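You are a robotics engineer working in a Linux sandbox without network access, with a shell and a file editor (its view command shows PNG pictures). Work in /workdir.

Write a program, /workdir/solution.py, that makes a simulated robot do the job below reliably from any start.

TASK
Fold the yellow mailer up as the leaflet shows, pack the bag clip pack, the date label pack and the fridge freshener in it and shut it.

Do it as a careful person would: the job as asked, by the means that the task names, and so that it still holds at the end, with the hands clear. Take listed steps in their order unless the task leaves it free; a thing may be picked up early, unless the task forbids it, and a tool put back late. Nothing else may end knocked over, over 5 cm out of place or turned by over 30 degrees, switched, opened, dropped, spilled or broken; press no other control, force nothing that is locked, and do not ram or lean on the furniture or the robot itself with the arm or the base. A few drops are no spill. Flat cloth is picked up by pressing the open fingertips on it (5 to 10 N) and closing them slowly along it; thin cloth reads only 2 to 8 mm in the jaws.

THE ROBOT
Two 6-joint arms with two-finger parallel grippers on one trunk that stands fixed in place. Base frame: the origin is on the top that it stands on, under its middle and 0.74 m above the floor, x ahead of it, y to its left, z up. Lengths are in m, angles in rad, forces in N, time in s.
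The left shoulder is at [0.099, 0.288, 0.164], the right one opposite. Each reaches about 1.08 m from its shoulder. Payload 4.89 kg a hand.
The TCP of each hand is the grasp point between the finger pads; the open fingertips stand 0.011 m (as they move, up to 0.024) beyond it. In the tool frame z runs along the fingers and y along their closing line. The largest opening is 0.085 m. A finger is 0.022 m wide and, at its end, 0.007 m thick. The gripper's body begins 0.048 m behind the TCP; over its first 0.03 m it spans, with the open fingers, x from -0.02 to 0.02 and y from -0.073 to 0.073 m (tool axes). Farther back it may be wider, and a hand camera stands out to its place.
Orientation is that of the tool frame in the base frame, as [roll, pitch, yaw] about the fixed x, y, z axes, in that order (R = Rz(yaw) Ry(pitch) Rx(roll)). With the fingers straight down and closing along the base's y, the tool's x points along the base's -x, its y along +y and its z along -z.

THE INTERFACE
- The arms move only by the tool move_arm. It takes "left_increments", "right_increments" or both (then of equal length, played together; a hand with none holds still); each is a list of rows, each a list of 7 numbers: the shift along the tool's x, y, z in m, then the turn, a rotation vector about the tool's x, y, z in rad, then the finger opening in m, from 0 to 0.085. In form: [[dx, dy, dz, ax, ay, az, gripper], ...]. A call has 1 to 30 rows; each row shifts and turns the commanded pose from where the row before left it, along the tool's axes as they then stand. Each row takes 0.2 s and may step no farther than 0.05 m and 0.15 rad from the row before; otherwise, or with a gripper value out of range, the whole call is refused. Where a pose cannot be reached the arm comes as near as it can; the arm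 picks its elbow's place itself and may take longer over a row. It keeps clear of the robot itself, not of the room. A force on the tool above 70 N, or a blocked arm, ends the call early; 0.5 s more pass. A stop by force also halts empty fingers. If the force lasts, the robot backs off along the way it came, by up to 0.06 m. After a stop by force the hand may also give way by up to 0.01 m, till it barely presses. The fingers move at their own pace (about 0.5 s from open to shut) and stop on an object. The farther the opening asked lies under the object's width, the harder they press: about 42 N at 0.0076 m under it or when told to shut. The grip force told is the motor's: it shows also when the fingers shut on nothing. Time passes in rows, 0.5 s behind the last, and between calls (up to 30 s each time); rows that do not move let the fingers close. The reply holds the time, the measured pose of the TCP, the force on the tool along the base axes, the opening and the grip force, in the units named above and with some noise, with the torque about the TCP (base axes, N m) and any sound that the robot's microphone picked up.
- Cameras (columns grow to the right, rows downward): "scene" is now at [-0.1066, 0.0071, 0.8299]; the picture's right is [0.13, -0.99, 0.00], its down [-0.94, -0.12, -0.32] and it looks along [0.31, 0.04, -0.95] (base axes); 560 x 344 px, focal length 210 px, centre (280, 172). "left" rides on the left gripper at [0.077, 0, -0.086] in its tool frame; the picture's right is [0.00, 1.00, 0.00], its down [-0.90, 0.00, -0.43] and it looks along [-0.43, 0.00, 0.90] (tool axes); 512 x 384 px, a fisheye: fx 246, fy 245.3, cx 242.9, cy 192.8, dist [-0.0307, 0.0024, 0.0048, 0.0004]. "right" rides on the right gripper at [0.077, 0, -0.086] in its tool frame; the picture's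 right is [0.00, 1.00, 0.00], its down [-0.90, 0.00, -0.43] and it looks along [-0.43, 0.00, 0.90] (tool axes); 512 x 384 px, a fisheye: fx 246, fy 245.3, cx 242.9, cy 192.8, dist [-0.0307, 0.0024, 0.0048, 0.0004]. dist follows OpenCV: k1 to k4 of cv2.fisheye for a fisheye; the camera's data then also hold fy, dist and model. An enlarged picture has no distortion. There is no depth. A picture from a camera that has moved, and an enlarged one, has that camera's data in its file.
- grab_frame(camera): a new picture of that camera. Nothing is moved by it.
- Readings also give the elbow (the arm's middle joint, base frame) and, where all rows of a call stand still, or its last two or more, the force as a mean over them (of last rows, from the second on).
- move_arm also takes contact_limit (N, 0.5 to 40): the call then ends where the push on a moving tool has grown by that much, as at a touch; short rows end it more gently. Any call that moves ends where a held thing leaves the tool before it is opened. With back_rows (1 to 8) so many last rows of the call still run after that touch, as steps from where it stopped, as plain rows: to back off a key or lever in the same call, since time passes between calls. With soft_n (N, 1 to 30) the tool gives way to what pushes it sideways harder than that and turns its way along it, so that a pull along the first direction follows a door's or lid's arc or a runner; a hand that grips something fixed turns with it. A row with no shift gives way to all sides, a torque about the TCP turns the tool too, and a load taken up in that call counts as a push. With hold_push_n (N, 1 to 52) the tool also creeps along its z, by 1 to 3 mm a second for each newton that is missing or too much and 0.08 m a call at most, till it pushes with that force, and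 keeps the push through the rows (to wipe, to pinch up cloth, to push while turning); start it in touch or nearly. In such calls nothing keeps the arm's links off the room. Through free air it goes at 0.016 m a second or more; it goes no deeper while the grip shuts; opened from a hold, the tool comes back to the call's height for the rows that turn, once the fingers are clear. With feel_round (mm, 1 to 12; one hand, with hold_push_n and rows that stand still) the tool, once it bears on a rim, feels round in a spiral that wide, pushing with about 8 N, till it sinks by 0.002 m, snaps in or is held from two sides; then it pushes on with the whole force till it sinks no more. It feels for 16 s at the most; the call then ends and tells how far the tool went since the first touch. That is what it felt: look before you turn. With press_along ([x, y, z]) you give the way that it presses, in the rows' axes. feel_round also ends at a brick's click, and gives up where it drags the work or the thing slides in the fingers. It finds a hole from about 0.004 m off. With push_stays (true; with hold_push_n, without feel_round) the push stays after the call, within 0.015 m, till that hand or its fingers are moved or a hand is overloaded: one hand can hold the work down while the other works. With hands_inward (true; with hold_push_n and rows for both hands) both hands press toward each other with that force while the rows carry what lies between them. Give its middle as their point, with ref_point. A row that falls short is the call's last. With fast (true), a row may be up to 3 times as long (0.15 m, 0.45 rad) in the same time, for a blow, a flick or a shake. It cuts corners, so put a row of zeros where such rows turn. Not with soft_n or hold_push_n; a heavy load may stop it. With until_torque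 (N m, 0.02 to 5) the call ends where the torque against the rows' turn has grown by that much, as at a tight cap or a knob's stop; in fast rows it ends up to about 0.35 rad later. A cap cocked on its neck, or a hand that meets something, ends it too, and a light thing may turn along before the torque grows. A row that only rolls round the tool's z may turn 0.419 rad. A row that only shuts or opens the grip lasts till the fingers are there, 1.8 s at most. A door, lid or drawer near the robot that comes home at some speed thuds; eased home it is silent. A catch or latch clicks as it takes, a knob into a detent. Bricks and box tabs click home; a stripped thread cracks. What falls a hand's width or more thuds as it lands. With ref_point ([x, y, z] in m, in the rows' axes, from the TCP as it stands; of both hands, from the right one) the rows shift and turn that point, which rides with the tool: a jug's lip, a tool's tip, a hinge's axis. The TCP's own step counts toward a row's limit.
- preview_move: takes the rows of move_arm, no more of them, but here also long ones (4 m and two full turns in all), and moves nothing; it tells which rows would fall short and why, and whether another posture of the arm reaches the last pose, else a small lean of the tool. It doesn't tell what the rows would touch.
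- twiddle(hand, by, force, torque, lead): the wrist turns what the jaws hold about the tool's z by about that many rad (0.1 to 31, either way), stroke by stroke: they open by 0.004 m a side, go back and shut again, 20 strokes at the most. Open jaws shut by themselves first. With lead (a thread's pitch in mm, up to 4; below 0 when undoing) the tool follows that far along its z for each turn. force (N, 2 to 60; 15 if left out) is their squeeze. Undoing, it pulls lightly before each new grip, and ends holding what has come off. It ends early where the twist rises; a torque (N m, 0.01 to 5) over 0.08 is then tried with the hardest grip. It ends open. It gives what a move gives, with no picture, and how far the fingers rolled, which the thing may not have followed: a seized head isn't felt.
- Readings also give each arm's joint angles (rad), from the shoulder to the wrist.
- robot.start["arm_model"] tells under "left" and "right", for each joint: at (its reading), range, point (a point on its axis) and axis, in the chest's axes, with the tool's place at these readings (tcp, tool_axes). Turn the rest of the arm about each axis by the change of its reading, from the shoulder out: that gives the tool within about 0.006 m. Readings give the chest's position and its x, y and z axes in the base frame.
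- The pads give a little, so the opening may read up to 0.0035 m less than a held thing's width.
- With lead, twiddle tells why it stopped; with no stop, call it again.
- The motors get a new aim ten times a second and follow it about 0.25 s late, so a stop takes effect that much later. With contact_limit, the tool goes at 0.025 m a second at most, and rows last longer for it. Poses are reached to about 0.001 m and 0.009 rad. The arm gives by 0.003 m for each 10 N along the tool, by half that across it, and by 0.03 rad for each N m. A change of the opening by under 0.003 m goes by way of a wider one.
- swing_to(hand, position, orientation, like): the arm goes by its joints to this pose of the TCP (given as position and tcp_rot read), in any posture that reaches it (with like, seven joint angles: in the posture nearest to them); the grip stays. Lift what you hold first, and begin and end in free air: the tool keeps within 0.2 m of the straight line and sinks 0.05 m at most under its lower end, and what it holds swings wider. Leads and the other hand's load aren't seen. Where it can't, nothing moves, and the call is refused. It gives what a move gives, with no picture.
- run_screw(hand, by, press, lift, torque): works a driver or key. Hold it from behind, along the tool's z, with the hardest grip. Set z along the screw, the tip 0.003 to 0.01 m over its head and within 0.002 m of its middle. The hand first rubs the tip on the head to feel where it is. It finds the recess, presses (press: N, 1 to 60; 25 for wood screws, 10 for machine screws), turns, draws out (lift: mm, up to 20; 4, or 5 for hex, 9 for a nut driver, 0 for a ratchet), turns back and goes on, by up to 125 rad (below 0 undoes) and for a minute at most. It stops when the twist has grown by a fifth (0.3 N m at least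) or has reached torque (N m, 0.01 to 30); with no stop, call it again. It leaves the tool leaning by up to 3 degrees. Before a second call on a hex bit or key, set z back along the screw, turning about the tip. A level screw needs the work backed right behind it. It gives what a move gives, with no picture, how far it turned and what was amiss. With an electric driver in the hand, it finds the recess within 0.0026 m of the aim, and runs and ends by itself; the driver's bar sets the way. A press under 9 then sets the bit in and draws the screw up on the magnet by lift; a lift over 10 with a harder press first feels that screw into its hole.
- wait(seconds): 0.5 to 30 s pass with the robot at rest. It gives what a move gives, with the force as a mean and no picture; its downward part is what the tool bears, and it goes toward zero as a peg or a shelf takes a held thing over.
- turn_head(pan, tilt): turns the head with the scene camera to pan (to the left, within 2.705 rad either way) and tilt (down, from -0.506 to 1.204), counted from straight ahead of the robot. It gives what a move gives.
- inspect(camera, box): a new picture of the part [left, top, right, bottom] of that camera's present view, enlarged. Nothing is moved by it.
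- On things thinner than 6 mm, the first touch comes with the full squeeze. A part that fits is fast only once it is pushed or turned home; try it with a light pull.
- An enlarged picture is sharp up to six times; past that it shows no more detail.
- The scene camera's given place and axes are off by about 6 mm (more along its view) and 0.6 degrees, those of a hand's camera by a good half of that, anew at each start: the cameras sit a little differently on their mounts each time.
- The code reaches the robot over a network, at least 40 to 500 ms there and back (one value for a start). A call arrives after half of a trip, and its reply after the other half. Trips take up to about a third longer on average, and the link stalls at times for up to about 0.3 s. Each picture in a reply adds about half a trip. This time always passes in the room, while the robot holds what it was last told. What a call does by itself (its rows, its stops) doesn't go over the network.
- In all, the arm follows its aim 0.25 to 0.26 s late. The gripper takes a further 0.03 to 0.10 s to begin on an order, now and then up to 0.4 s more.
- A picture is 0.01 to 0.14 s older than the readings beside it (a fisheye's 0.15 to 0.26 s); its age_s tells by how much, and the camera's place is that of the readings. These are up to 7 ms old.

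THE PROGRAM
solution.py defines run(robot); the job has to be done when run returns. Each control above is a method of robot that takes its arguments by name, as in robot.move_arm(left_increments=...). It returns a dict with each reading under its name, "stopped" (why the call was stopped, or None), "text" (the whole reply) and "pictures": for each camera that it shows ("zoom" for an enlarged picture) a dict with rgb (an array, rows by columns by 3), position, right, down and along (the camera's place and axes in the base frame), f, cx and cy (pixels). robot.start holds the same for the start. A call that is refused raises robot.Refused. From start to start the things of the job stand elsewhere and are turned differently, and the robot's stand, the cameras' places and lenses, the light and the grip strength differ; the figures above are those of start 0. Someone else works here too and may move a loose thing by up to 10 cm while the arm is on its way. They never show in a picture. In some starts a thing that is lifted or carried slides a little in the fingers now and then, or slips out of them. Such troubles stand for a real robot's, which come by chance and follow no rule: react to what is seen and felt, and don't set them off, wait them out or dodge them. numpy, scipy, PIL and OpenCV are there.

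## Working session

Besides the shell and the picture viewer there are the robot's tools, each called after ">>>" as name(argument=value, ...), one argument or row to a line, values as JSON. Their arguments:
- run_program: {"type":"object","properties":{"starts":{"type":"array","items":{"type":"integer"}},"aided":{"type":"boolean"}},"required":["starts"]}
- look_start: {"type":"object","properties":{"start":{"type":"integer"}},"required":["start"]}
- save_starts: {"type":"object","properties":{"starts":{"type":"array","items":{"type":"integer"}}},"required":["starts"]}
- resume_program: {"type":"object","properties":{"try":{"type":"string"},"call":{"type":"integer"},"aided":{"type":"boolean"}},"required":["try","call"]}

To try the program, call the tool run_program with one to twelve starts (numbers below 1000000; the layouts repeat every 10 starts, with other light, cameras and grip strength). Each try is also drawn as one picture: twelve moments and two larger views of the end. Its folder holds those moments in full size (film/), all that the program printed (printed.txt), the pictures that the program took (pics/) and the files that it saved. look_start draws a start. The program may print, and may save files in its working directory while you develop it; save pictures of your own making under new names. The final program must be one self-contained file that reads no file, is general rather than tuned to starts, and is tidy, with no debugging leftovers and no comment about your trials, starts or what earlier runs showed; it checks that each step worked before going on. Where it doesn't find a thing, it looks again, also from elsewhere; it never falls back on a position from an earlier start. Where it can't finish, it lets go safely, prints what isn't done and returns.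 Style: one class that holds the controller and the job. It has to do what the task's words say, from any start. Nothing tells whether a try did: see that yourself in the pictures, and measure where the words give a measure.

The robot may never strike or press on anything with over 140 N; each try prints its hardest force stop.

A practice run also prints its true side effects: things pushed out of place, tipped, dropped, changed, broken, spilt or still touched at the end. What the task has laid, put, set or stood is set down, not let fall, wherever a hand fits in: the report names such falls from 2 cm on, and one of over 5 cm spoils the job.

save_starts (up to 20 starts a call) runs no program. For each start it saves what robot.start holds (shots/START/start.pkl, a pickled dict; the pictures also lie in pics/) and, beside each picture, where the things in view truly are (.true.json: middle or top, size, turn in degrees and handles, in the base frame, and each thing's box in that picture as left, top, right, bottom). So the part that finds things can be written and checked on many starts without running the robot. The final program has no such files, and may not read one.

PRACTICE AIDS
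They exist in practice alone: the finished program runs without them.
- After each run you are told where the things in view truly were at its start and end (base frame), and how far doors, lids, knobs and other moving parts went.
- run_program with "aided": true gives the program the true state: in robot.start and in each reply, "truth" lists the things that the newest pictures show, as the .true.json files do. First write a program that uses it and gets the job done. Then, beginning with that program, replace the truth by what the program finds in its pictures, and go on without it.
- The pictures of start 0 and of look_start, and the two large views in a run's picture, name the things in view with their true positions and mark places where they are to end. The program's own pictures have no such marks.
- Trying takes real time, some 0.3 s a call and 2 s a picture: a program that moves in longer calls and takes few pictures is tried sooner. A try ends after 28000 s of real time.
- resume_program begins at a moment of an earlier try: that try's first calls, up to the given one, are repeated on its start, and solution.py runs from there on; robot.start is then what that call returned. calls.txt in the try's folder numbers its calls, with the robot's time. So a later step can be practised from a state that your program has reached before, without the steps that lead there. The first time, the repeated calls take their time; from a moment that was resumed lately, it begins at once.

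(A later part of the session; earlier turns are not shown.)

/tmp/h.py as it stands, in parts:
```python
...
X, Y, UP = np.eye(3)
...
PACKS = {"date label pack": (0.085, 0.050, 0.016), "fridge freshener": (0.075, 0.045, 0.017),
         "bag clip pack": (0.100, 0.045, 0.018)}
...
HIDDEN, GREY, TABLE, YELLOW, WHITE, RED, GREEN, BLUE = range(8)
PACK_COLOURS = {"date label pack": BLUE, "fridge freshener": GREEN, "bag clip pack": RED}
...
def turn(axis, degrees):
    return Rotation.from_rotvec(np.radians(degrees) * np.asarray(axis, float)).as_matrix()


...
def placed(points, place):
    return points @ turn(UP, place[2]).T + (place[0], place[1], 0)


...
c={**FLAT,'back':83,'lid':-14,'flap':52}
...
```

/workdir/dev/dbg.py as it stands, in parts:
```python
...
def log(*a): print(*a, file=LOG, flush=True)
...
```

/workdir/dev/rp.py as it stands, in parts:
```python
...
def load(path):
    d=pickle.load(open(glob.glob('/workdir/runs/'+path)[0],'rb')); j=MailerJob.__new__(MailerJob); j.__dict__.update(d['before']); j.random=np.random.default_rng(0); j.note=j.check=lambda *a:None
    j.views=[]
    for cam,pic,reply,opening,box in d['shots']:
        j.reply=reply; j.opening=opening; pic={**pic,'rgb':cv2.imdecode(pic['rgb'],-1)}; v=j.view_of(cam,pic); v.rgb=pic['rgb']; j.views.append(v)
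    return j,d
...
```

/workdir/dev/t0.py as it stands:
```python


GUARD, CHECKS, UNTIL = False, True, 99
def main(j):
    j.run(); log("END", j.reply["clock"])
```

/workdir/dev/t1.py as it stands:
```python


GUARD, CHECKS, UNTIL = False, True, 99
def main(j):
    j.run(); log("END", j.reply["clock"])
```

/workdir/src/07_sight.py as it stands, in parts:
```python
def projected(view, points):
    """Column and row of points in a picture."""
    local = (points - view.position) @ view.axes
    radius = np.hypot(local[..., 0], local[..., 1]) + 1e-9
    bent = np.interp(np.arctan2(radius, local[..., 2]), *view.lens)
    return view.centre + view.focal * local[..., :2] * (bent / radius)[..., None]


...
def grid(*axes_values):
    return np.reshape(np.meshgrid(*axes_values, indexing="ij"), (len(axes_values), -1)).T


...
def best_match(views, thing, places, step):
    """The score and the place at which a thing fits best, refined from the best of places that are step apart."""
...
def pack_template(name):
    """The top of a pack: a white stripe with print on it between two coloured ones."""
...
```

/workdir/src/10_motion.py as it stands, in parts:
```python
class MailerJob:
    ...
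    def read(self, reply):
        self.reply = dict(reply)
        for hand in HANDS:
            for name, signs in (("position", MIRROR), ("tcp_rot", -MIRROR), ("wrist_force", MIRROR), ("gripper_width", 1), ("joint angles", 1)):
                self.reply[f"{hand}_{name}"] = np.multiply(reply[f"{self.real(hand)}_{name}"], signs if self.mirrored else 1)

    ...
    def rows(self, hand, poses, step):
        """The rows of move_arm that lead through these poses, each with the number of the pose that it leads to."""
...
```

View /workdir/pics/a.png

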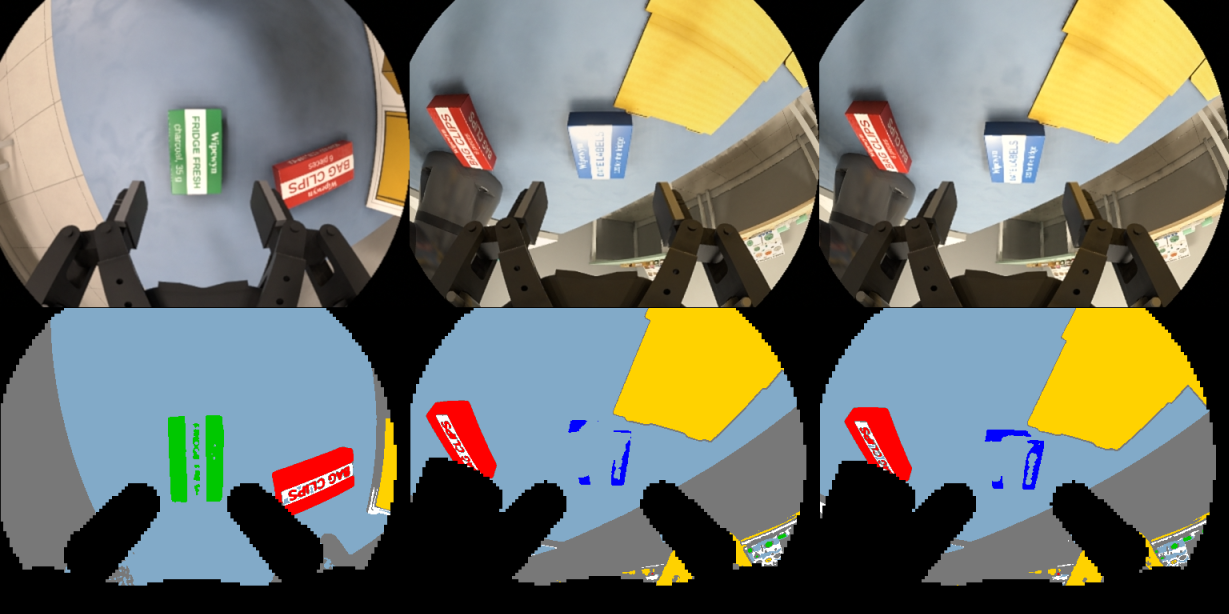

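```bash
cd /workdir && sed -n '1,95p' src/07_sight.py; ls runs/*/looks/*look_at_pack* | wc -l
```

```text
def projected(view, points):
    """Column and row of points in a picture."""
    local = (points - view.position) @ view.axes
    radius = np.hypot(local[..., 0], local[..., 1]) + 1e-9
    bent = np.interp(np.arctan2(radius, local[..., 2]), *view.lens)
    return view.centre + view.focal * local[..., :2] * (bent / radius)[..., None]


def kinds_at(view, points):
    """What a picture shows at these points."""
    pixels = np.clip(projected(view, points), 0, np.array(view.kinds.shape[::-1]) - 1).astype(int)
    return view.kinds[pixels[..., 1], pixels[..., 0]]


def make_view(picture, robot_parts):
    """A picture with its lens, how yellow each pixel is, and what kind of thing each pixel shows."""
    angles = np.linspace(0, 1.5, 1500)
    radii = angles * np.polyval([*picture["dist"][::-1], 1], angles ** 2) if "dist" in picture else np.tan(angles)
    view = SimpleNamespace(position=np.array(picture["position"], float), lens=(angles, radii),
                           axes=np.column_stack([picture[way] for way in ("right", "down", "along")]),
                           focal=np.array([picture["f"], picture.get("fy", picture["f"])]),
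                           centre=np.array([picture["cx"], picture["cy"]]))
    rgb = cv2.GaussianBlur(picture["rgb"].astype(np.float32), (0, 0), 0.7)
    height, width = rgb.shape[:2]
    flat = (np.stack(np.meshgrid(np.arange(2, width, 4), np.arange(2, height, 4)), -1) - view.centre) / view.focal
    radius = np.linalg.norm(flat, axis=-1, keepdims=True) + 1e-9
    angle = np.interp(radius, radii, angles)
    rays = (np.concatenate([flat / radius * np.sin(angle), np.cos(angle)], -1) @ view.axes.T).reshape(-1, 3)
    ends = view.position + rays * np.clip(view.position[2] / np.maximum(-rays[:, 2:], 1e-3), 0.01, 1.5)
    hidden = capsule_gaps((np.broadcast_to(view.position, ends.shape), ends, np.zeros(len(ends))), robot_parts).min(1) < 0.002
    hidden |= angle.ravel() > (1.05 if "dist" in picture else 1.5)
    near = ~hidden & (ends[:, 2] < 1e-6) & (np.abs(ends[:, :2] - (0.13, 0)) < (0.21, 0.5)).all(1)

    red, green, blue = np.moveaxis(rgb, -1, 0)
    light = red + green + blue + 20
    blueness = (blue - red) / light
    samples = np.column_stack([part[2::4, 2::4].ravel() for part in (blueness, light)])
    samples = samples[near & (samples[:, 0] > 0)]
    table_blueness, table_light = np.median(samples, 0) if len(samples) > 30 else (0.14, 350)
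    view.yellow = (red + green) / 2 - blue
    view.dark = light < 0.42 * table_light
    view.kinds = np.select(
        [cv2.resize(hidden.reshape(flat.shape[:2]).astype(np.uint8), (width, height), interpolation=cv2.INTER_NEAREST) > 0,
         (blueness < -0.17) & (green - blue > 0.4 * (red - blue)) & (red > green),
         (red - green > 0.09 * light) & (green - blue < 0.3 * (red - blue)),
         green - np.maximum(red, blue) > 0.03 * light,
         (blueness > table_blueness + 0.11) & (green - red < 0.62 * (blue - red)),
         (blueness > min(0.42 * table_blueness, table_blueness - 0.075)) & (light < 1.7 * table_light),
         light > 1.2 * table_light],
        [HIDDEN, YELLOW, RED, GREEN, BLUE, TABLE, WHITE], GREY)
    view.kinds[[0, -1]] = view.kinds[:, [0, -1]] = HIDDEN
    return view


def template(*parts):
    """Points of a thing, each with what it counts to see each kind of thing there. parts: (points, {kind: gain})."""
    return (np.concatenate([points for points, _ in parts]),
            np.concatenate([np.tile([gains.get(kind, 0) for kind in range(8)], (len(points), 1)) / len(points) for points, gains in parts]))


def grid(*axes_values):
    return np.reshape(np.meshgrid(*axes_values, indexing="ij"), (len(axes_values), -1)).T


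def match(views, thing, places):
    """How well the pictures show a thing at each of these places."""
    (points, gains), scores = thing, []
    for some in np.array_split(places, len(places) * len(points) // 100000 + 1):
        spot = some[:, :1] + 1j * some[:, 1:2] + np.exp(1j * np.radians(some[:, 2:])) * (points[:, 0] + 1j * points[:, 1])
        moved = np.stack([spot.real, spot.imag, np.broadcast_to(points[:, 2], spot.shape)], -1)
        scores.append(sum(gains[np.arange(len(points)), kinds_at(view, moved)].sum(1) for view in views))
    return np.concatenate(scores)


def best_match(views, thing, places, step):
    """The score and the place at which a thing fits best, refined from the best of places that are step apart."""
    found = []
    for place in places[np.argsort(-match(views, thing, places))[:4]]:
        for share in (0.5, 0.25, 0.12, 0.06):
            around = place + grid(*[np.arange(-2, 3)] * 3) * step * share
            scores = match(views, thing, around)
            place = around[scores >= scores.max() - 1e-9].mean(0)
        found.append((scores.max(), place))
    return max(found, key=lambda each: each[0], default=(0.0, None))


def pack_template(name):
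    """The top of a pack: a white stripe with print on it between two coloured ones."""
    length, width, height = PACKS[name]
    along, own = np.linspace(-0.47, 0.47, 13) * length, PACK_COLOURS[name]
    others = {YELLOW: -1, RED: -1, GREEN: -1, BLUE: -1, TABLE: -0.2 if own == BLUE else -1}
    rim = outline_points(np.array([(1, 1), (-1, 1), (-1, -1), (1, -1)]) * (length / 2 + 0.005, width / 2 + 0.005), 0.008)
    return template((grid(along, np.array([-0.43, -0.25, 0.25, 0.43]) * width, [height]), {**others, own: 0.9}),
361
```

```bash
cd /workdir && cat > dev/f20.py <<'EOF'
exec(open('dev/rp.py').read())
import os
out=[]; seen={}
for f in sorted(glob.glob('runs/*/looks/*look_at_pack*'))[::-1]:
    run=f.split('/')[1]; d=pickle.load(open(f,'rb')); n=d['args'][1]
    if n not in d['truth'] or n not in d['before']['packs']: continue
    key=(run.split('_')[1],n,tuple(np.round(d['before']['packs'][n][:2]/.03)))
    if seen.setdefault(key,0)>=1: continue
    seen[key]+=1
    j,d=load(f[5:]); v=j.views[0]; T=d['truth'][n]
    out.append((f,n,j.packs[n],np.array([*T['centre'][:2],T['yaw']]),v))
pickle.dump(out,open('/tmp/packs.pkl','wb')); print(len(out))
EOF
python3 dev/f20.py; cat > dev/f21.py <<'EOF'
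exec(open('dev/rp.py').read())
D=pickle.load(open('/tmp/packs.pkl','rb')); rows={n:[] for n in PACKS}
for f,n,prior,true,v in D:
    L,W,H=PACKS[n]; al=np.linspace(-.42,.42,15)*L
    def S(p):
        px=np.clip(projected(v,placed(p,true)),0,(511,383)).astype(int); c=cv2.GaussianBlur(v.rgb.astype(np.float32),(0,0),.7)[px[:,1],px[:,0]]; k=v.kinds[px[:,1],px[:,0]]; return c,k
    st,ks=S(grid(al,np.array([-.42,-.27,.27,.42])*W,[H])); bd,kb=S(grid(al,np.array([-.13,.13])*W,[H])); tb,kt=S(grid(np.linspace(-.07,.07,9),[-.055,.055],[0]))
    tb=tb[kt==TABLE]
    if not len(tb): continue
    F=lambda c:((c[:,2]-c[:,0])/(c.sum(1)+20),c.sum(1)+20)
    sb,sl=map(np.median,F(st)); bb,bl=map(np.median,F(bd)); tbb,tl=map(np.median,F(tb))
    rows[n].append((sb,sl,bb,bl,tbb,tl,bl/tl,sb-tbb,(ks==PACK_COLOURS[n]).mean(),(kb==WHITE).mean(),(kb==TABLE).mean()))
print('stripe blue, light | band blue, light | table blue, light | ratio, dblue, own, white, band-as-table')
for n,r in rows.items():
    print(n,len(r)); print(np.percentile(r,[0,5,25,50,75,100],axis=0).round(2))
EOF
python3 dev/f21.py
```

```text
168
stripe blue, light | band blue, light | table blue, light | ratio, dblue, own, white, band-as-table
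date label pack 62
[[  0.04 211.69  -0.05 230.09   0.03 243.27   0.85  -0.01   0.08   0.     0.  ]
 [  0.08 225.39  -0.04 297.63   0.04 269.     0.93   0.02   0.2    0.     0.  ]
 [  0.17 311.22  -0.01 560.22   0.06 363.46   1.34   0.07   0.43   0.1    0.  ]
 [  0.23 374.46  -0.   692.62   0.08 418.99   1.6    0.16   0.66   0.62   0.28]
 [  0.29 411.98   0.02 756.13   0.09 470.57   1.76   0.21   0.88   1.     0.67]
 [  0.35 645.98   0.15 784.12   0.13 662.89   2.06   0.25   0.98   1.     1.  ]]
fridge freshener 46
[[ -0.03 244.02  -0.05 352.26   0.04 242.35   0.75  -0.08   0.42   0.     0.  ]
 [ -0.01 275.76  -0.04 427.43   0.04 259.32   1.24  -0.07   0.55   0.03   0.  ]
 [  0.01 322.51  -0.03 656.41   0.06 361.83   1.43  -0.06   0.74   0.61   0.  ]
 [  0.02 366.96  -0.01 701.27   0.07 432.81   1.57  -0.05   0.97   0.97   0.  ]
 [  0.04 397.01  -0.   759.81   0.08 487.13   1.88  -0.04   1.     1.     0.  ]
 [  0.08 617.38   0.03 783.35   0.11 664.55   2.8   -0.02   1.     1.     1.  ]]
bag clip pack 60
[[ -0.49 196.68  -0.34 287.92   0.04 193.33   0.74  -0.57   0.17   0.     0.  ]
 [ -0.47 222.59  -0.26 337.9    0.04 250.45   0.86  -0.55   0.61   0.1    0.  ]
 [ -0.44 298.06  -0.09 479.68   0.06 335.51   1.28  -0.51   0.81   0.4    0.  ]
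 [ -0.4  344.78  -0.06 628.25   0.07 431.88   1.47  -0.47   0.98   0.7    0.  ]
 [ -0.33 380.91  -0.03 710.9    0.09 486.89   1.6   -0.4    1.     0.8    0.  ]
 [ -0.   527.25  -0.01 769.64   0.13 564.16   2.69  -0.08   1.     0.97   0.47]]
```

```bash
cd /workdir && cat > dev/f22.py <<'EOF'
exec(open('dev/rp.py').read())
D=pickle.load(open('/tmp/packs.pkl','rb'))
def moved(points, places):
    spot = places[:, :1] + 1j * places[:, 1:2] + np.exp(1j * np.radians(places[:, 2:])) * (points[:, 0] + 1j * points[:, 1])
    return np.stack([spot.real, spot.imag, np.broadcast_to(points[:, 2], spot.shape)], -1)
TINT={'date label pack':(-1,0,1),'fridge freshener':(-.8,1.3,-.5),'bag clip pack':(.5,-.25,-.25)}
def contrast(views,name,places):
    length,width,height=PACKS[name]; v=views[0]
    def mean(along,across):
        px=np.clip(projected(v,moved(grid(np.r_[along,np.negative(along)]*length,np.r_[across,np.negative(across)]*width,[height]),places)),0,(511,383)).astype(int)
        return v.logs[px[...,1],px[...,0]].mean(1)
    along=[.07,.2,.33,.46]
    stripes,band,beside=mean(along,[.24,.45]),mean(along,[.15]),mean(along,[.56,.62])
    ends,beyond=mean([.43,.48],[.04,.13]),mean([.52,.57],[.04,.13])
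    a=(band-stripes).mean(1); b=(ends-beyond).mean(1); c=(stripes-(band+beside)/2)@TINT[name]
    return a+K1*b+K2*c, a, b, c
K1,K2=float(sys.argv[1]),float(sys.argv[2])
old_match=match; res=[]
for f,n,prior,true,v in D:
    if np.linalg.norm((prior-true)[:2])>.04: continue
    v.logs=np.log(cv2.GaussianBlur(v.rgb.astype(np.float32),(0,0),.7)+25)
    G=grid(*[np.arange(-4, 5) * 0.008] * 2, np.arange(-30, 31, 10)); G2=grid(*[np.arange(-7, 8) * 0.004] * 2, np.arange(-28, 31, 7))
    def err(p): e=placed((p-true)[None]*(1,1,0),(0,0,-true[2]))[0]; return [e[0]*1000,e[1]*1000,(p[2]-true[2]+90)%180-90]
    match=old_match; s0,p0=best_match([v],pack_template(n),prior+G,(.008,.008,10)) if len(sys.argv)>3 else (0,true)
    match=lambda vs,n,pl:contrast(vs,n,pl)[0]; s,p=best_match([v],n,prior+G2,(.004,.004,7)); parts=[x[0] for x in contrast([v],n,p[None])]
    off=turn(UP,true[2])@(0,.085,0); sa,pa=max((best_match([v],n,true+k*off+G2,(.004,.004,7)) for k in(1,-1)),key=lambda x:x[0]); pa=[x[0] for x in contrast([v],n,pa[None])]
    res.append((f,n,*err(p0),s0,*err(p),*parts,*pa))
for n in PACKS:
    r=np.array([x[2:] for x in res if x[1]==n]); r[:,[0,1,2,4,5,6]]=np.abs(r[:,[0,1,2,4,5,6]]); print(n,len(r),'old e,s | new e | s a b c | absent s a b c'); print(np.percentile(r,[0,5,50,90,100],axis=0).round(2))
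for x in res:
    if abs(x[6])>7 or abs(x[7])>4 or abs(x[8])>6 or x[9]<.5: print(x[0][5:30],x[1][:3],np.round(x[2:],1))
EOF
python3 dev/f22.py 0.7 1.0 old
```

```text
date label pack 61 old e,s | new e | s a b c | absent s a b c
[[ 0.    0.    0.    0.35  0.    0.    0.    1.    0.28  0.37  0.18  0.18 -0.01  0.   -0.05]
 [ 0.13  0.19  0.05  0.81  0.01  0.03  0.    1.34  0.49  0.45  0.34  0.28  0.01  0.13 -0.01]
 [ 1.57  1.15  0.5   1.55  1.    1.06  0.38  1.81  0.67  0.69  0.68  0.37  0.08  0.35  0.  ]
 [ 6.3   3.91  1.72  1.72  4.38  3.56  0.85  2.08  0.79  0.82  0.8   0.55  0.24  0.55  0.22]
 [18.24  6.23  3.5   1.76  6.08  6.13  2.05  2.21  0.8   0.97  0.91  0.67  0.37  0.78  0.3 ]]
fridge freshener 46 old e,s | new e | s a b c | absent s a b c
[[ 0.    0.22  0.    0.35  0.03  0.    0.    1.07  0.29  0.51  0.13  0.27  0.02  0.08 -0.05]
 [ 0.09  0.29  0.14  0.78  0.15  0.14  0.    1.11  0.33  0.54  0.19  0.29  0.04  0.28 -0.01]
 [ 1.76  1.5   0.55  1.65  1.01  1.    0.46  1.71  0.7   0.72  0.57  0.42  0.11  0.46  0.  ]
 [ 5.89  3.42  1.72  1.79  3.47  2.53  0.97  1.95  0.8   0.92  0.65  0.74  0.35  0.6   0.  ]
 [13.29  4.62  3.1   1.85  7.05  5.05  1.9   2.03  0.82  1.23  0.68  0.82  0.42  0.83  0.01]]
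bag clip pack 58 old e,s | new e | s a b c | absent s a b c
[[ 0.04  0.04  0.05  0.68  0.    0.    0.    0.75  0.3   0.24  0.24  0.28 -0.    0.07 -0.02]
 [ 0.35  0.18  0.14  1.05  0.17  0.09  0.04  1.12  0.49  0.34  0.28  0.31  0.04  0.18 -0.01]
 [ 1.45  1.05  0.7   1.63  1.12  1.03  0.42  1.65  0.74  0.59  0.46  0.46  0.1   0.45  0.  ]
 [ 5.    3.52  2.07  1.8   4.05  3.92  0.89  1.78  0.85  0.73  0.52  0.67  0.29  0.76  0.01]
 [17.83  6.37  5.1   1.85 30.96  5.06  1.64  1.92  0.91  0.88  0.55  0.82  0.41  0.93  0.03]]
076_start34/looks/004_loo dat [ 7.9  6.2  2.4  0.8  3.8  6.1 -0.1  1.4  0.6  0.4  0.6  0.5  0.2  0.4 -0. ]
076_start34/looks/002_loo bag [-17.8  -0.1   0.9   1.6  -9.8  -0.4   0.7   1.6   0.7   0.6   0.4   0.4   0.1   0.4  -0. ]
066_start29/looks/005_loo bag [-0.7  6.   1.1  0.7 31.   5.1  0.5  0.9  0.4  0.3  0.2  0.5  0.1  0.5  0. ]
066_start28/looks/005_loo dat [ 0.7 -4.7 -1.1  1.6  1.3 -5.7 -0.4  1.8  0.7  0.9  0.5  0.4  0.   0.2  0.2]
066_start28/looks/003_loo dat [-0.9  5.9 -0.5  1.7 -1.7  5.   0.1  1.9  0.8  0.6  0.6  0.4  0.1  0.4 -0. ]
066_start25/looks/003_loo fri [-5.1  4.6 -0.6  1.7 -4.8  4.2 -0.8  1.4  0.6  0.7  0.2  0.5  0.3  0.3  0. ]
066_start23/looks/004_loo bag [ 1.4 -3.8 -0.4  1.6  3.7 -4.6 -0.2  1.7  0.8  0.6  0.5  0.5 -0.   0.8  0. ]
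066_start23/looks/003_loo bag [ 0.5 -3.  -0.4  1.4  4.1 -4.1 -0.7  1.8  0.9  0.6  0.4  0.5  0.4  0.1  0. ]
066_start22/looks/004_loo fri [-13.3   1.1  -0.1   1.3  -7.    1.    0.5   1.1   0.3   0.6   0.4   0.8   0.3   0.6  -0. ]
065_start19/looks/011_loo fri [-1.4 -4.6  0.3  1.6 -2.1 -4.6  0.3  1.6  0.6  0.6  0.6  0.3  0.   0.4  0. ]
065_start19/looks/007_loo bag [-2.  -4.1  1.8  1.6 -3.1 -4.3  0.2  1.6  0.7  0.5  0.5  0.4  0.1  0.4  0. ]
065_start19/looks/006_loo bag [-0.8 -3.  -5.1  0.7  0.6 -4.6 -0.5  0.9  0.3  0.3  0.3  0.5  0.1  0.5  0. ]
065_start19/looks/005_loo bag [-1.6 -6.4 -0.6  0.7 -0.2 -4.6 -0.5  0.7  0.3  0.2  0.3  0.5  0.2  0.5  0. ]
065_start19/looks/004_loo dat [-1.1 -4.5  0.3  1.7 -2.1 -4.2  0.3  1.7  0.6  0.4  0.8  0.3  0.   0.4 -0. ]
064_start6/looks/009_look fri [ 1.5 -3.2  1.1  1.8  0.5 -5.1  0.2  2.   0.8  0.8  0.7  0.3  0.   0.4  0. ]
```

```bash
cd /workdir && wc -l src/*.py dev/dbg.py dev/t0.py dev/t1.py && cat src/07_sight.py && cat dev/f22.py
```

```text
   266 src/00_head.py
   130 src/05_paths.py
   238 src/07_sight.py
   292 src/10_motion.py
   274 src/15_look.py
   271 src/20_packs.py
   218 src/30_fold.py
   217 src/40_sides.py
   135 src/50_lid.py
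    44 src/60_job.py
   170 dev/dbg.py
     5 dev/t0.py
     5 dev/t1.py
  2265 total


def projected(view, points):
    """Column and row of points in a picture."""
    local = (points - view.position) @ view.axes
    radius = np.hypot(local[..., 0], local[..., 1]) + 1e-9
    bent = np.interp(np.arctan2(radius, local[..., 2]), *view.lens)
    return view.centre + view.focal * local[..., :2] * (bent / radius)[..., None]


def kinds_at(view, points):
    """What a picture shows at these points."""
    pixels = np.clip(projected(view, points), 0, np.array(view.kinds.shape[::-1]) - 1).astype(int)
    return view.kinds[pixels[..., 1], pixels[..., 0]]


def make_view(picture, robot_parts):
    """A picture with its lens, how yellow each pixel is, and what kind of thing each pixel shows."""
    angles = np.linspace(0, 1.5, 1500)
    radii = angles * np.polyval([*picture["dist"][::-1], 1], angles ** 2) if "dist" in picture else np.tan(angles)
    view = SimpleNamespace(position=np.array(picture["position"], float), lens=(angles, radii),
                           axes=np.column_stack([picture[way] for way in ("right", "down", "along")]),
                           focal=np.array([picture["f"], picture.get("fy", picture["f"])]),
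                           centre=np.array([picture["cx"], picture["cy"]]))
    rgb = cv2.GaussianBlur(picture["rgb"].astype(np.float32), (0, 0), 0.7)
    height, width = rgb.shape[:2]
    flat = (np.stack(np.meshgrid(np.arange(2, width, 4), np.arange(2, height, 4)), -1) - view.centre) / view.focal
    radius = np.linalg.norm(flat, axis=-1, keepdims=True) + 1e-9
    angle = np.interp(radius, radii, angles)
    rays = (np.concatenate([flat / radius * np.sin(angle), np.cos(angle)], -1) @ view.axes.T).reshape(-1, 3)
    ends = view.position + rays * np.clip(view.position[2] / np.maximum(-rays[:, 2:], 1e-3), 0.01, 1.5)
    hidden = capsule_gaps((np.broadcast_to(view.position, ends.shape), ends, np.zeros(len(ends))), robot_parts).min(1) < 0.002
    hidden |= angle.ravel() > (1.05 if "dist" in picture else 1.5)
    near = ~hidden & (ends[:, 2] < 1e-6) & (np.abs(ends[:, :2] - (0.13, 0)) < (0.21, 0.5)).all(1)

    red, green, blue = np.moveaxis(rgb, -1, 0)
    light = red + green + blue + 20
    blueness = (blue - red) / light
    samples = np.column_stack([part[2::4, 2::4].ravel() for part in (blueness, light)])
    samples = samples[near & (samples[:, 0] > 0)]
    table_blueness, table_light = np.median(samples, 0) if len(samples) > 30 else (0.14, 350)
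    view.yellow = (red + green) / 2 - blue
    view.dark = light < 0.42 * table_light
    view.kinds = np.select(
        [cv2.resize(hidden.reshape(flat.shape[:2]).astype(np.uint8), (width, height), interpolation=cv2.INTER_NEAREST) > 0,
         (blueness < -0.17) & (green - blue > 0.4 * (red - blue)) & (red > green),
         (red - green > 0.09 * light) & (green - blue < 0.3 * (red - blue)),
         green - np.maximum(red, blue) > 0.03 * light,
         (blueness > table_blueness + 0.11) & (green - red < 0.62 * (blue - red)),
         (blueness > min(0.42 * table_blueness, table_blueness - 0.075)) & (light < 1.7 * table_light),
         light > 1.2 * table_light],
        [HIDDEN, YELLOW, RED, GREEN, BLUE, TABLE, WHITE], GREY)
    view.kinds[[0, -1]] = view.kinds[:, [0, -1]] = HIDDEN
    return view


def template(*parts):
    """Points of a thing, each with what it counts to see each kind of thing there. parts: (points, {kind: gain})."""
    return (np.concatenate([points for points, _ in parts]),
            np.concatenate([np.tile([gains.get(kind, 0) for kind in range(8)], (len(points), 1)) / len(points) for points, gains in parts]))


def grid(*axes_values):
    return np.reshape(np.meshgrid(*axes_values, indexing="ij"), (len(axes_values), -1)).T


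def match(views, thing, places):
    """How well the pictures show a thing at each of these places."""
    (points, gains), scores = thing, []
    for some in np.array_split(places, len(places) * len(points) // 100000 + 1):
        spot = some[:, :1] + 1j * some[:, 1:2] + np.exp(1j * np.radians(some[:, 2:])) * (points[:, 0] + 1j * points[:, 1])
        moved = np.stack([spot.real, spot.imag, np.broadcast_to(points[:, 2], spot.shape)], -1)
        scores.append(sum(gains[np.arange(len(points)), kinds_at(view, moved)].sum(1) for view in views))
    return np.concatenate(scores)


def best_match(views, thing, places, step):
    """The score and the place at which a thing fits best, refined from the best of places that are step apart."""
    found = []
    for place in places[np.argsort(-match(views, thing, places))[:4]]:
        for share in (0.5, 0.25, 0.12, 0.06):
            around = place + grid(*[np.arange(-2, 3)] * 3) * step * share
            scores = match(views, thing, around)
            place = around[scores >= scores.max() - 1e-9].mean(0)
        found.append((scores.max(), place))
    return max(found, key=lambda each: each[0], default=(0.0, None))


def pack_template(name):
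    """The top of a pack: a white stripe with print on it between two coloured ones."""
    length, width, height = PACKS[name]
    along, own = np.linspace(-0.47, 0.47, 13) * length, PACK_COLOURS[name]
    others = {YELLOW: -1, RED: -1, GREEN: -1, BLUE: -1, TABLE: -0.2 if own == BLUE else -1}
    rim = outline_points(np.array([(1, 1), (-1, 1), (-1, -1), (1, -1)]) * (length / 2 + 0.005, width / 2 + 0.005), 0.008)
    return template((grid(along, np.array([-0.43, -0.25, 0.25, 0.43]) * width, [height]), {**others, own: 0.9}),
                    (grid(along, np.array([-0.13, 0, 0.13]) * width, [height]), {**others, own: -0.1, WHITE: 0.8, GREY: 0.3}),
                    (np.column_stack([rim, np.full(len(rim), height)]), {TABLE: 0.2, YELLOW: 0.2, WHITE: -0.6}),
                    (grid(np.array([-0.6, -0.54, 0.54, 0.6]) * length, np.array([-0.13, 0.13]) * width, [height]), {WHITE: -0.6}))


def blank_template():
    inside = cKDTree(FLAT_POINTS)
    around = grid(np.arange(-0.28, 0.29, 0.02), np.arange(-0.16, 0.34, 0.02), [0])
    around = around[np.abs(inside.query(around)[0] - 0.027) < 0.008]
    return template((FLAT_POINTS[::6], {YELLOW: 1, TABLE: -1, WHITE: -1, GREY: -0.3}), (around, {YELLOW: -1}))


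def leaflet_face(across, up):
    """Points on the leaflet, which leans back on its prop."""
    lean = np.radians(LEAFLET_LEAN)
    return grid(across, up) @ [(1, 0, 0), (0, np.sin(lean), np.cos(lean))]


def leaflet_template():
    columns, rows = np.array([-0.135, 0, 0.135]), np.array([0.05, 0.14, 0.23])
    drawings = leaflet_face(np.r_[columns - 0.012, columns + 0.012], np.r_[rows - 0.008, rows + 0.008])
    paper = np.concatenate([leaflet_face([-0.203, -0.068, 0.068, 0.203], rows + 0.04), leaflet_face(np.linspace(-0.2, 0.2, 7), [0.006, 0.29])])
    return template((drawings, {YELLOW: 1.6, WHITE: -0.1, GREY: 0.1, TABLE: -1}), (paper, {WHITE: 0.4, GREY: 0.2, YELLOW: -1, TABLE: -1}),
                    (grid(np.linspace(-0.2, 0.2, 7), [-0.012], [0]), {TABLE: 0.3, WHITE: -0.3}))


def blank_rim():
    """Points along the edges of all panels: panel, point, way along the edge, way out, and whether the card is cut there."""
    rows = []
    for number, (_, _, _, outline) in enumerate(PANELS.values()):
        corners = np.column_stack([outline, np.zeros(len(outline))])
        for a, b in zip(corners, np.roll(corners, -1, 0)):
            along, count = unit(b - a), int(np.linalg.norm(b - a) / 0.008)
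            out = cross(along, UP) * np.sign(cross(along, UP) @ (a - corners.mean(0)))
            rows += [(number, a + (b - a) * (i + 0.5) / count, along, out) for i in range(count)]
    panel, point, along, out = map(np.array, zip(*rows))
    return panel, point, along, out, ~on_panels(np.repeat((point + 0.0015 * out)[:, None], len(PANELS), 1)).any(1)


def on_panels(points):
    """For points of the flat blank, one for each panel in every row, whether each lies on its panel."""
    pixels = np.clip((points[..., :2] + 0.32) * 2000, 0, 1279).astype(int)
    return PANEL_MAP[pixels[..., 1], pixels[..., 0]] == np.arange(len(PANELS))


def panel_map():
    picture = np.full((1280, 1280), 255, np.uint8)
    for number, (_, _, _, outline) in enumerate(PANELS.values()):
        cv2.fillConvexPoly(picture, ((np.array(outline) + 0.32) * 2000).astype(np.int32), number)
    return picture


def panels_met(origin, points, rotations, shifts):
    """For the ray to each point: at how many times the point's distance it meets each panel, if it does."""
    start = np.einsum("pij,pi->pj", rotations, origin - shifts)
    ways = ((points - origin) @ rotations).transpose(1, 0, 2)
    times = -start[:, 2] / (ways[..., 2] + 1e-12)
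    return np.where(on_panels(start + times[..., None] * ways) & (times > 0), times, np.inf)


def edges_in(view, place, creases, reach, panels):
    """Look for the card's edges within reach of where they should be.

    For each piece of edge that should show: its panel, its point, the way across it, how far along that way it is
    seen, how clearly, and the size of a pixel there.
    """
    rotations, shifts = map(np.array, zip(*panel_frames(place, creases).values()))
    panel, point, along, out, cut = (part[panels[RIM[0]]] for part in RIM)
    point, along, out = (np.einsum("nij,nj->ni", rotations[panel], part) for part in (point, along, out))
    normal, ray = rotations[panel, :, 2], point + shifts[panel] - view.position
    distance = np.linalg.norm(ray, axis=1, keepdims=True)
    across = np.cross(along, ray / distance)
    length = np.linalg.norm(across, axis=1, keepdims=True) + 1e-9
    across *= np.sign((across * out).sum(1, keepdims=True)) / length
    pixel, face = distance / view.focal[0], -np.sign((normal * ray).sum(1, keepdims=True)) * normal
    point = view.position + ray + CARD / 2 * np.where(cut[:, None], face, across)
    cut_shows = cut & (-CARD * (face * across).sum(1) > 0.8 * pixel[:, 0])
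    inner, outer = (panels_met(view.position, point + side * (1.5 * pixel + 0.001) * across, rotations, shifts) for side in (-1, 1))
    inner[np.arange(len(panel)), panel] = outer[np.arange(len(panel)), panel] = np.inf
    shows = (np.minimum(inner, outer).min(1) > 1) & (cut_shows | np.isinf(outer.min(1))) & (length[:, 0] > 0.35)
    shows &= ((across * out).sum(1) * 0.04 > 3 * pixel[:, 0]) & (distance[:, 0] > 0.06)
    shows &= (kinds_at(view, point[:, None] + np.array([-4, 4])[:, None] * (pixel * across)[:, None]) != HIDDEN).all(1)
    panel, point, across, pixel = (part[shows] for part in (panel, point, across, pixel))
    if not len(panel):
        return panel, point, across, *np.zeros((3, 0))

    span = reach + 1.5 * pixel
    offsets = span * np.linspace(-1, 1, 25)

    def sample(picture, shift):
        spots = projected(view, point[:, None] + (offsets + shift)[..., None] * across[:, None]).astype(np.float32) - 0.5
        return cv2.remap(picture, spots, None, cv2.INTER_LINEAR)

    half = np.maximum(1.2 * pixel, span / 20)
    inside = sample(view.yellow, -half)
    drop = (inside - sample(view.yellow, half)) / (inside.max(1, keepdims=True).clip(30) + 20) * (inside > 25)
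    drop *= sample(view.dark.astype(np.float32), CARD + 3 * pixel) < 0.5
    best = np.argmax((drop * (1 - 0.5 * (offsets / span) ** 2))[:, 1:-1], 1) + 1
    before, peak, after = (drop[np.arange(len(best)), best + i] for i in (-1, 0, 1))
    between = np.clip((after - before) / (2 * np.maximum(2 * peak - before - after, 1e-6)), -1, 1)
    return panel, point, across, span[:, 0] * ((best + between) / 12 - 1), np.clip((peak - 0.15) / 0.25, 0, 1), pixel[:, 0]


def edges_found(views, place, creases, reach, panels):
    """For each piece of edge that should show, how well it does: from 0 to 1."""
    seen = [edges_in(view, place, creases, reach, panels)[3:] for view in views]
    return np.concatenate([clear / (1 + (off / (0.6 * reach + pixel)) ** 4) for off, clear, pixel in seen])


def table_through(views, place, creases, panels):
    """At how many points well inside these panels the pictures show the table instead."""
    points = np.concatenate([(0.8 * own + 0.2 * own.mean(0)) @ rotation.T + shift for own, (rotation, shift), used
                             in zip(PANEL_POINTS.values(), panel_frames(place, creases).values(), panels) if used])
    return sum((kinds_at(view, points) == TABLE).sum() for view in views)


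def edge_equations(view, place, creases, reach, panels):
    """Weighted equations for the changes that would bring the edges to where they are seen.

    Columns: the mailer's place (3), the creases, the camera's shift and turn (6), and the right-hand side.
    """
    panel, point, across, off, clear, pixel = edges_in(view, place, creases, reach, panels)
    frames, columns = panel_frames(place, creases), [across[:, 0], across[:, 1]]
    pivots = [(frames["floor"][1], UP, True)]
    for name, (_, at, way, _) in list(PANELS.items())[1:]:
        rotation, shift = frames[name]
        pivots.append((rotation @ (*at, 0) + shift, rotation @ (way[1], -way[0], 0), CARRIES[name][panel]))
    columns += [np.radians(np.cross(point - pivot, across) @ axis) * carried for pivot, axis, carried in pivots]
    camera = -np.column_stack([across, np.radians(np.cross(point - view.position, across)).reshape(-1, 3)])
    noise = np.hypot(0.0006, 0.5 * pixel)
    weight = clear / noise / (1 + (off / (0.3 * reach + noise)) ** 2)
    return np.column_stack([*columns, camera, off]) * weight[:, None]


def carries(name, other):
    return other is not None and (name == other or carries(name, PANELS[other][0]))


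WORK_AREA = np.concatenate([grid(np.arange(0.15, 0.43, 0.02), np.arange(-0.29, 0.3, 0.02), [0]),
                            grid(np.arange(0.15, 0.35, 0.02), np.arange(0.3, 0.41, 0.02), [0])])
PANEL_MAP = panel_map()
RIM = blank_rim()
CARRIES = {name: np.array([carries(name, other) for other in PANELS]) for name in PANELS}
exec(open('dev/rp.py').read())
D=pickle.load(open('/tmp/packs.pkl','rb'))
def moved(points, places):
    spot = places[:, :1] + 1j * places[:, 1:2] + np.exp(1j * np.radians(places[:, 2:])) * (points[:, 0] + 1j * points[:, 1])
    return np.stack([spot.real, spot.imag, np.broadcast_to(points[:, 2], spot.shape)], -1)
TINT={'date label pack':(-1,0,1),'fridge freshener':(-.8,1.3,-.5),'bag clip pack':(.5,-.25,-.25)}
def contrast(views,name,places):
    length,width,height=PACKS[name]; v=views[0]
    def mean(along,across):
        px=np.clip(projected(v,moved(grid(np.r_[along,np.negative(along)]*length,np.r_[across,np.negative(across)]*width,[height]),places)),0,(511,383)).astype(int)
        return v.logs[px[...,1],px[...,0]].mean(1)
    along=[.07,.2,.33,.46]
    stripes,band,beside=mean(along,[.24,.45]),mean(along,[.15]),mean(along,[.56,.62])
    ends,beyond=mean([.43,.48],[.04,.13]),mean([.52,.57],[.04,.13])
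    a=(band-stripes).mean(1); b=(ends-beyond).mean(1); c=(stripes-(band+beside)/2)@TINT[name]
    return a+K1*b+K2*c, a, b, c
K1,K2=float(sys.argv[1]),float(sys.argv[2])
old_match=match; res=[]
for f,n,prior,true,v in D:
    if np.linalg.norm((prior-true)[:2])>.04: continue
    v.logs=np.log(cv2.GaussianBlur(v.rgb.astype(np.float32),(0,0),.7)+25)
    G=grid(*[np.arange(-4, 5) * 0.008] * 2, np.arange(-30, 31, 10)); G2=grid(*[np.arange(-7, 8) * 0.004] * 2, np.arange(-28, 31, 7))
    def err(p): e=placed((p-true)[None]*(1,1,0),(0,0,-true[2]))[0]; return [e[0]*1000,e[1]*1000,(p[2]-true[2]+90)%180-90]
    match=old_match; s0,p0=best_match([v],pack_template(n),prior+G,(.008,.008,10)) if len(sys.argv)>3 else (0,true)
    match=lambda vs,n,pl:contrast(vs,n,pl)[0]; s,p=best_match([v],n,prior+G2,(.004,.004,7)); parts=[x[0] for x in contrast([v],n,p[None])]
    off=turn(UP,true[2])@(0,.085,0); sa,pa=max((best_match([v],n,true+k*off+G2,(.004,.004,7)) for k in(1,-1)),key=lambda x:x[0]); pa=[x[0] for x in contrast([v],n,pa[None])]
    res.append((f,n,*err(p0),s0,*err(p),*parts,*pa))
for n in PACKS:
    r=np.array([x[2:] for x in res if x[1]==n]); r[:,[0,1,2,4,5,6]]=np.abs(r[:,[0,1,2,4,5,6]]); print(n,len(r),'old e,s | new e | s a b c | absent s a b c'); print(np.percentile(r,[0,5,50,90,100],axis=0).round(2))
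for x in res:
    if abs(x[6])>7 or abs(x[7])>4 or abs(x[8])>6 or x[9]<.5: print(x[0][5:30],x[1][:3],np.round(x[2:],1))
```

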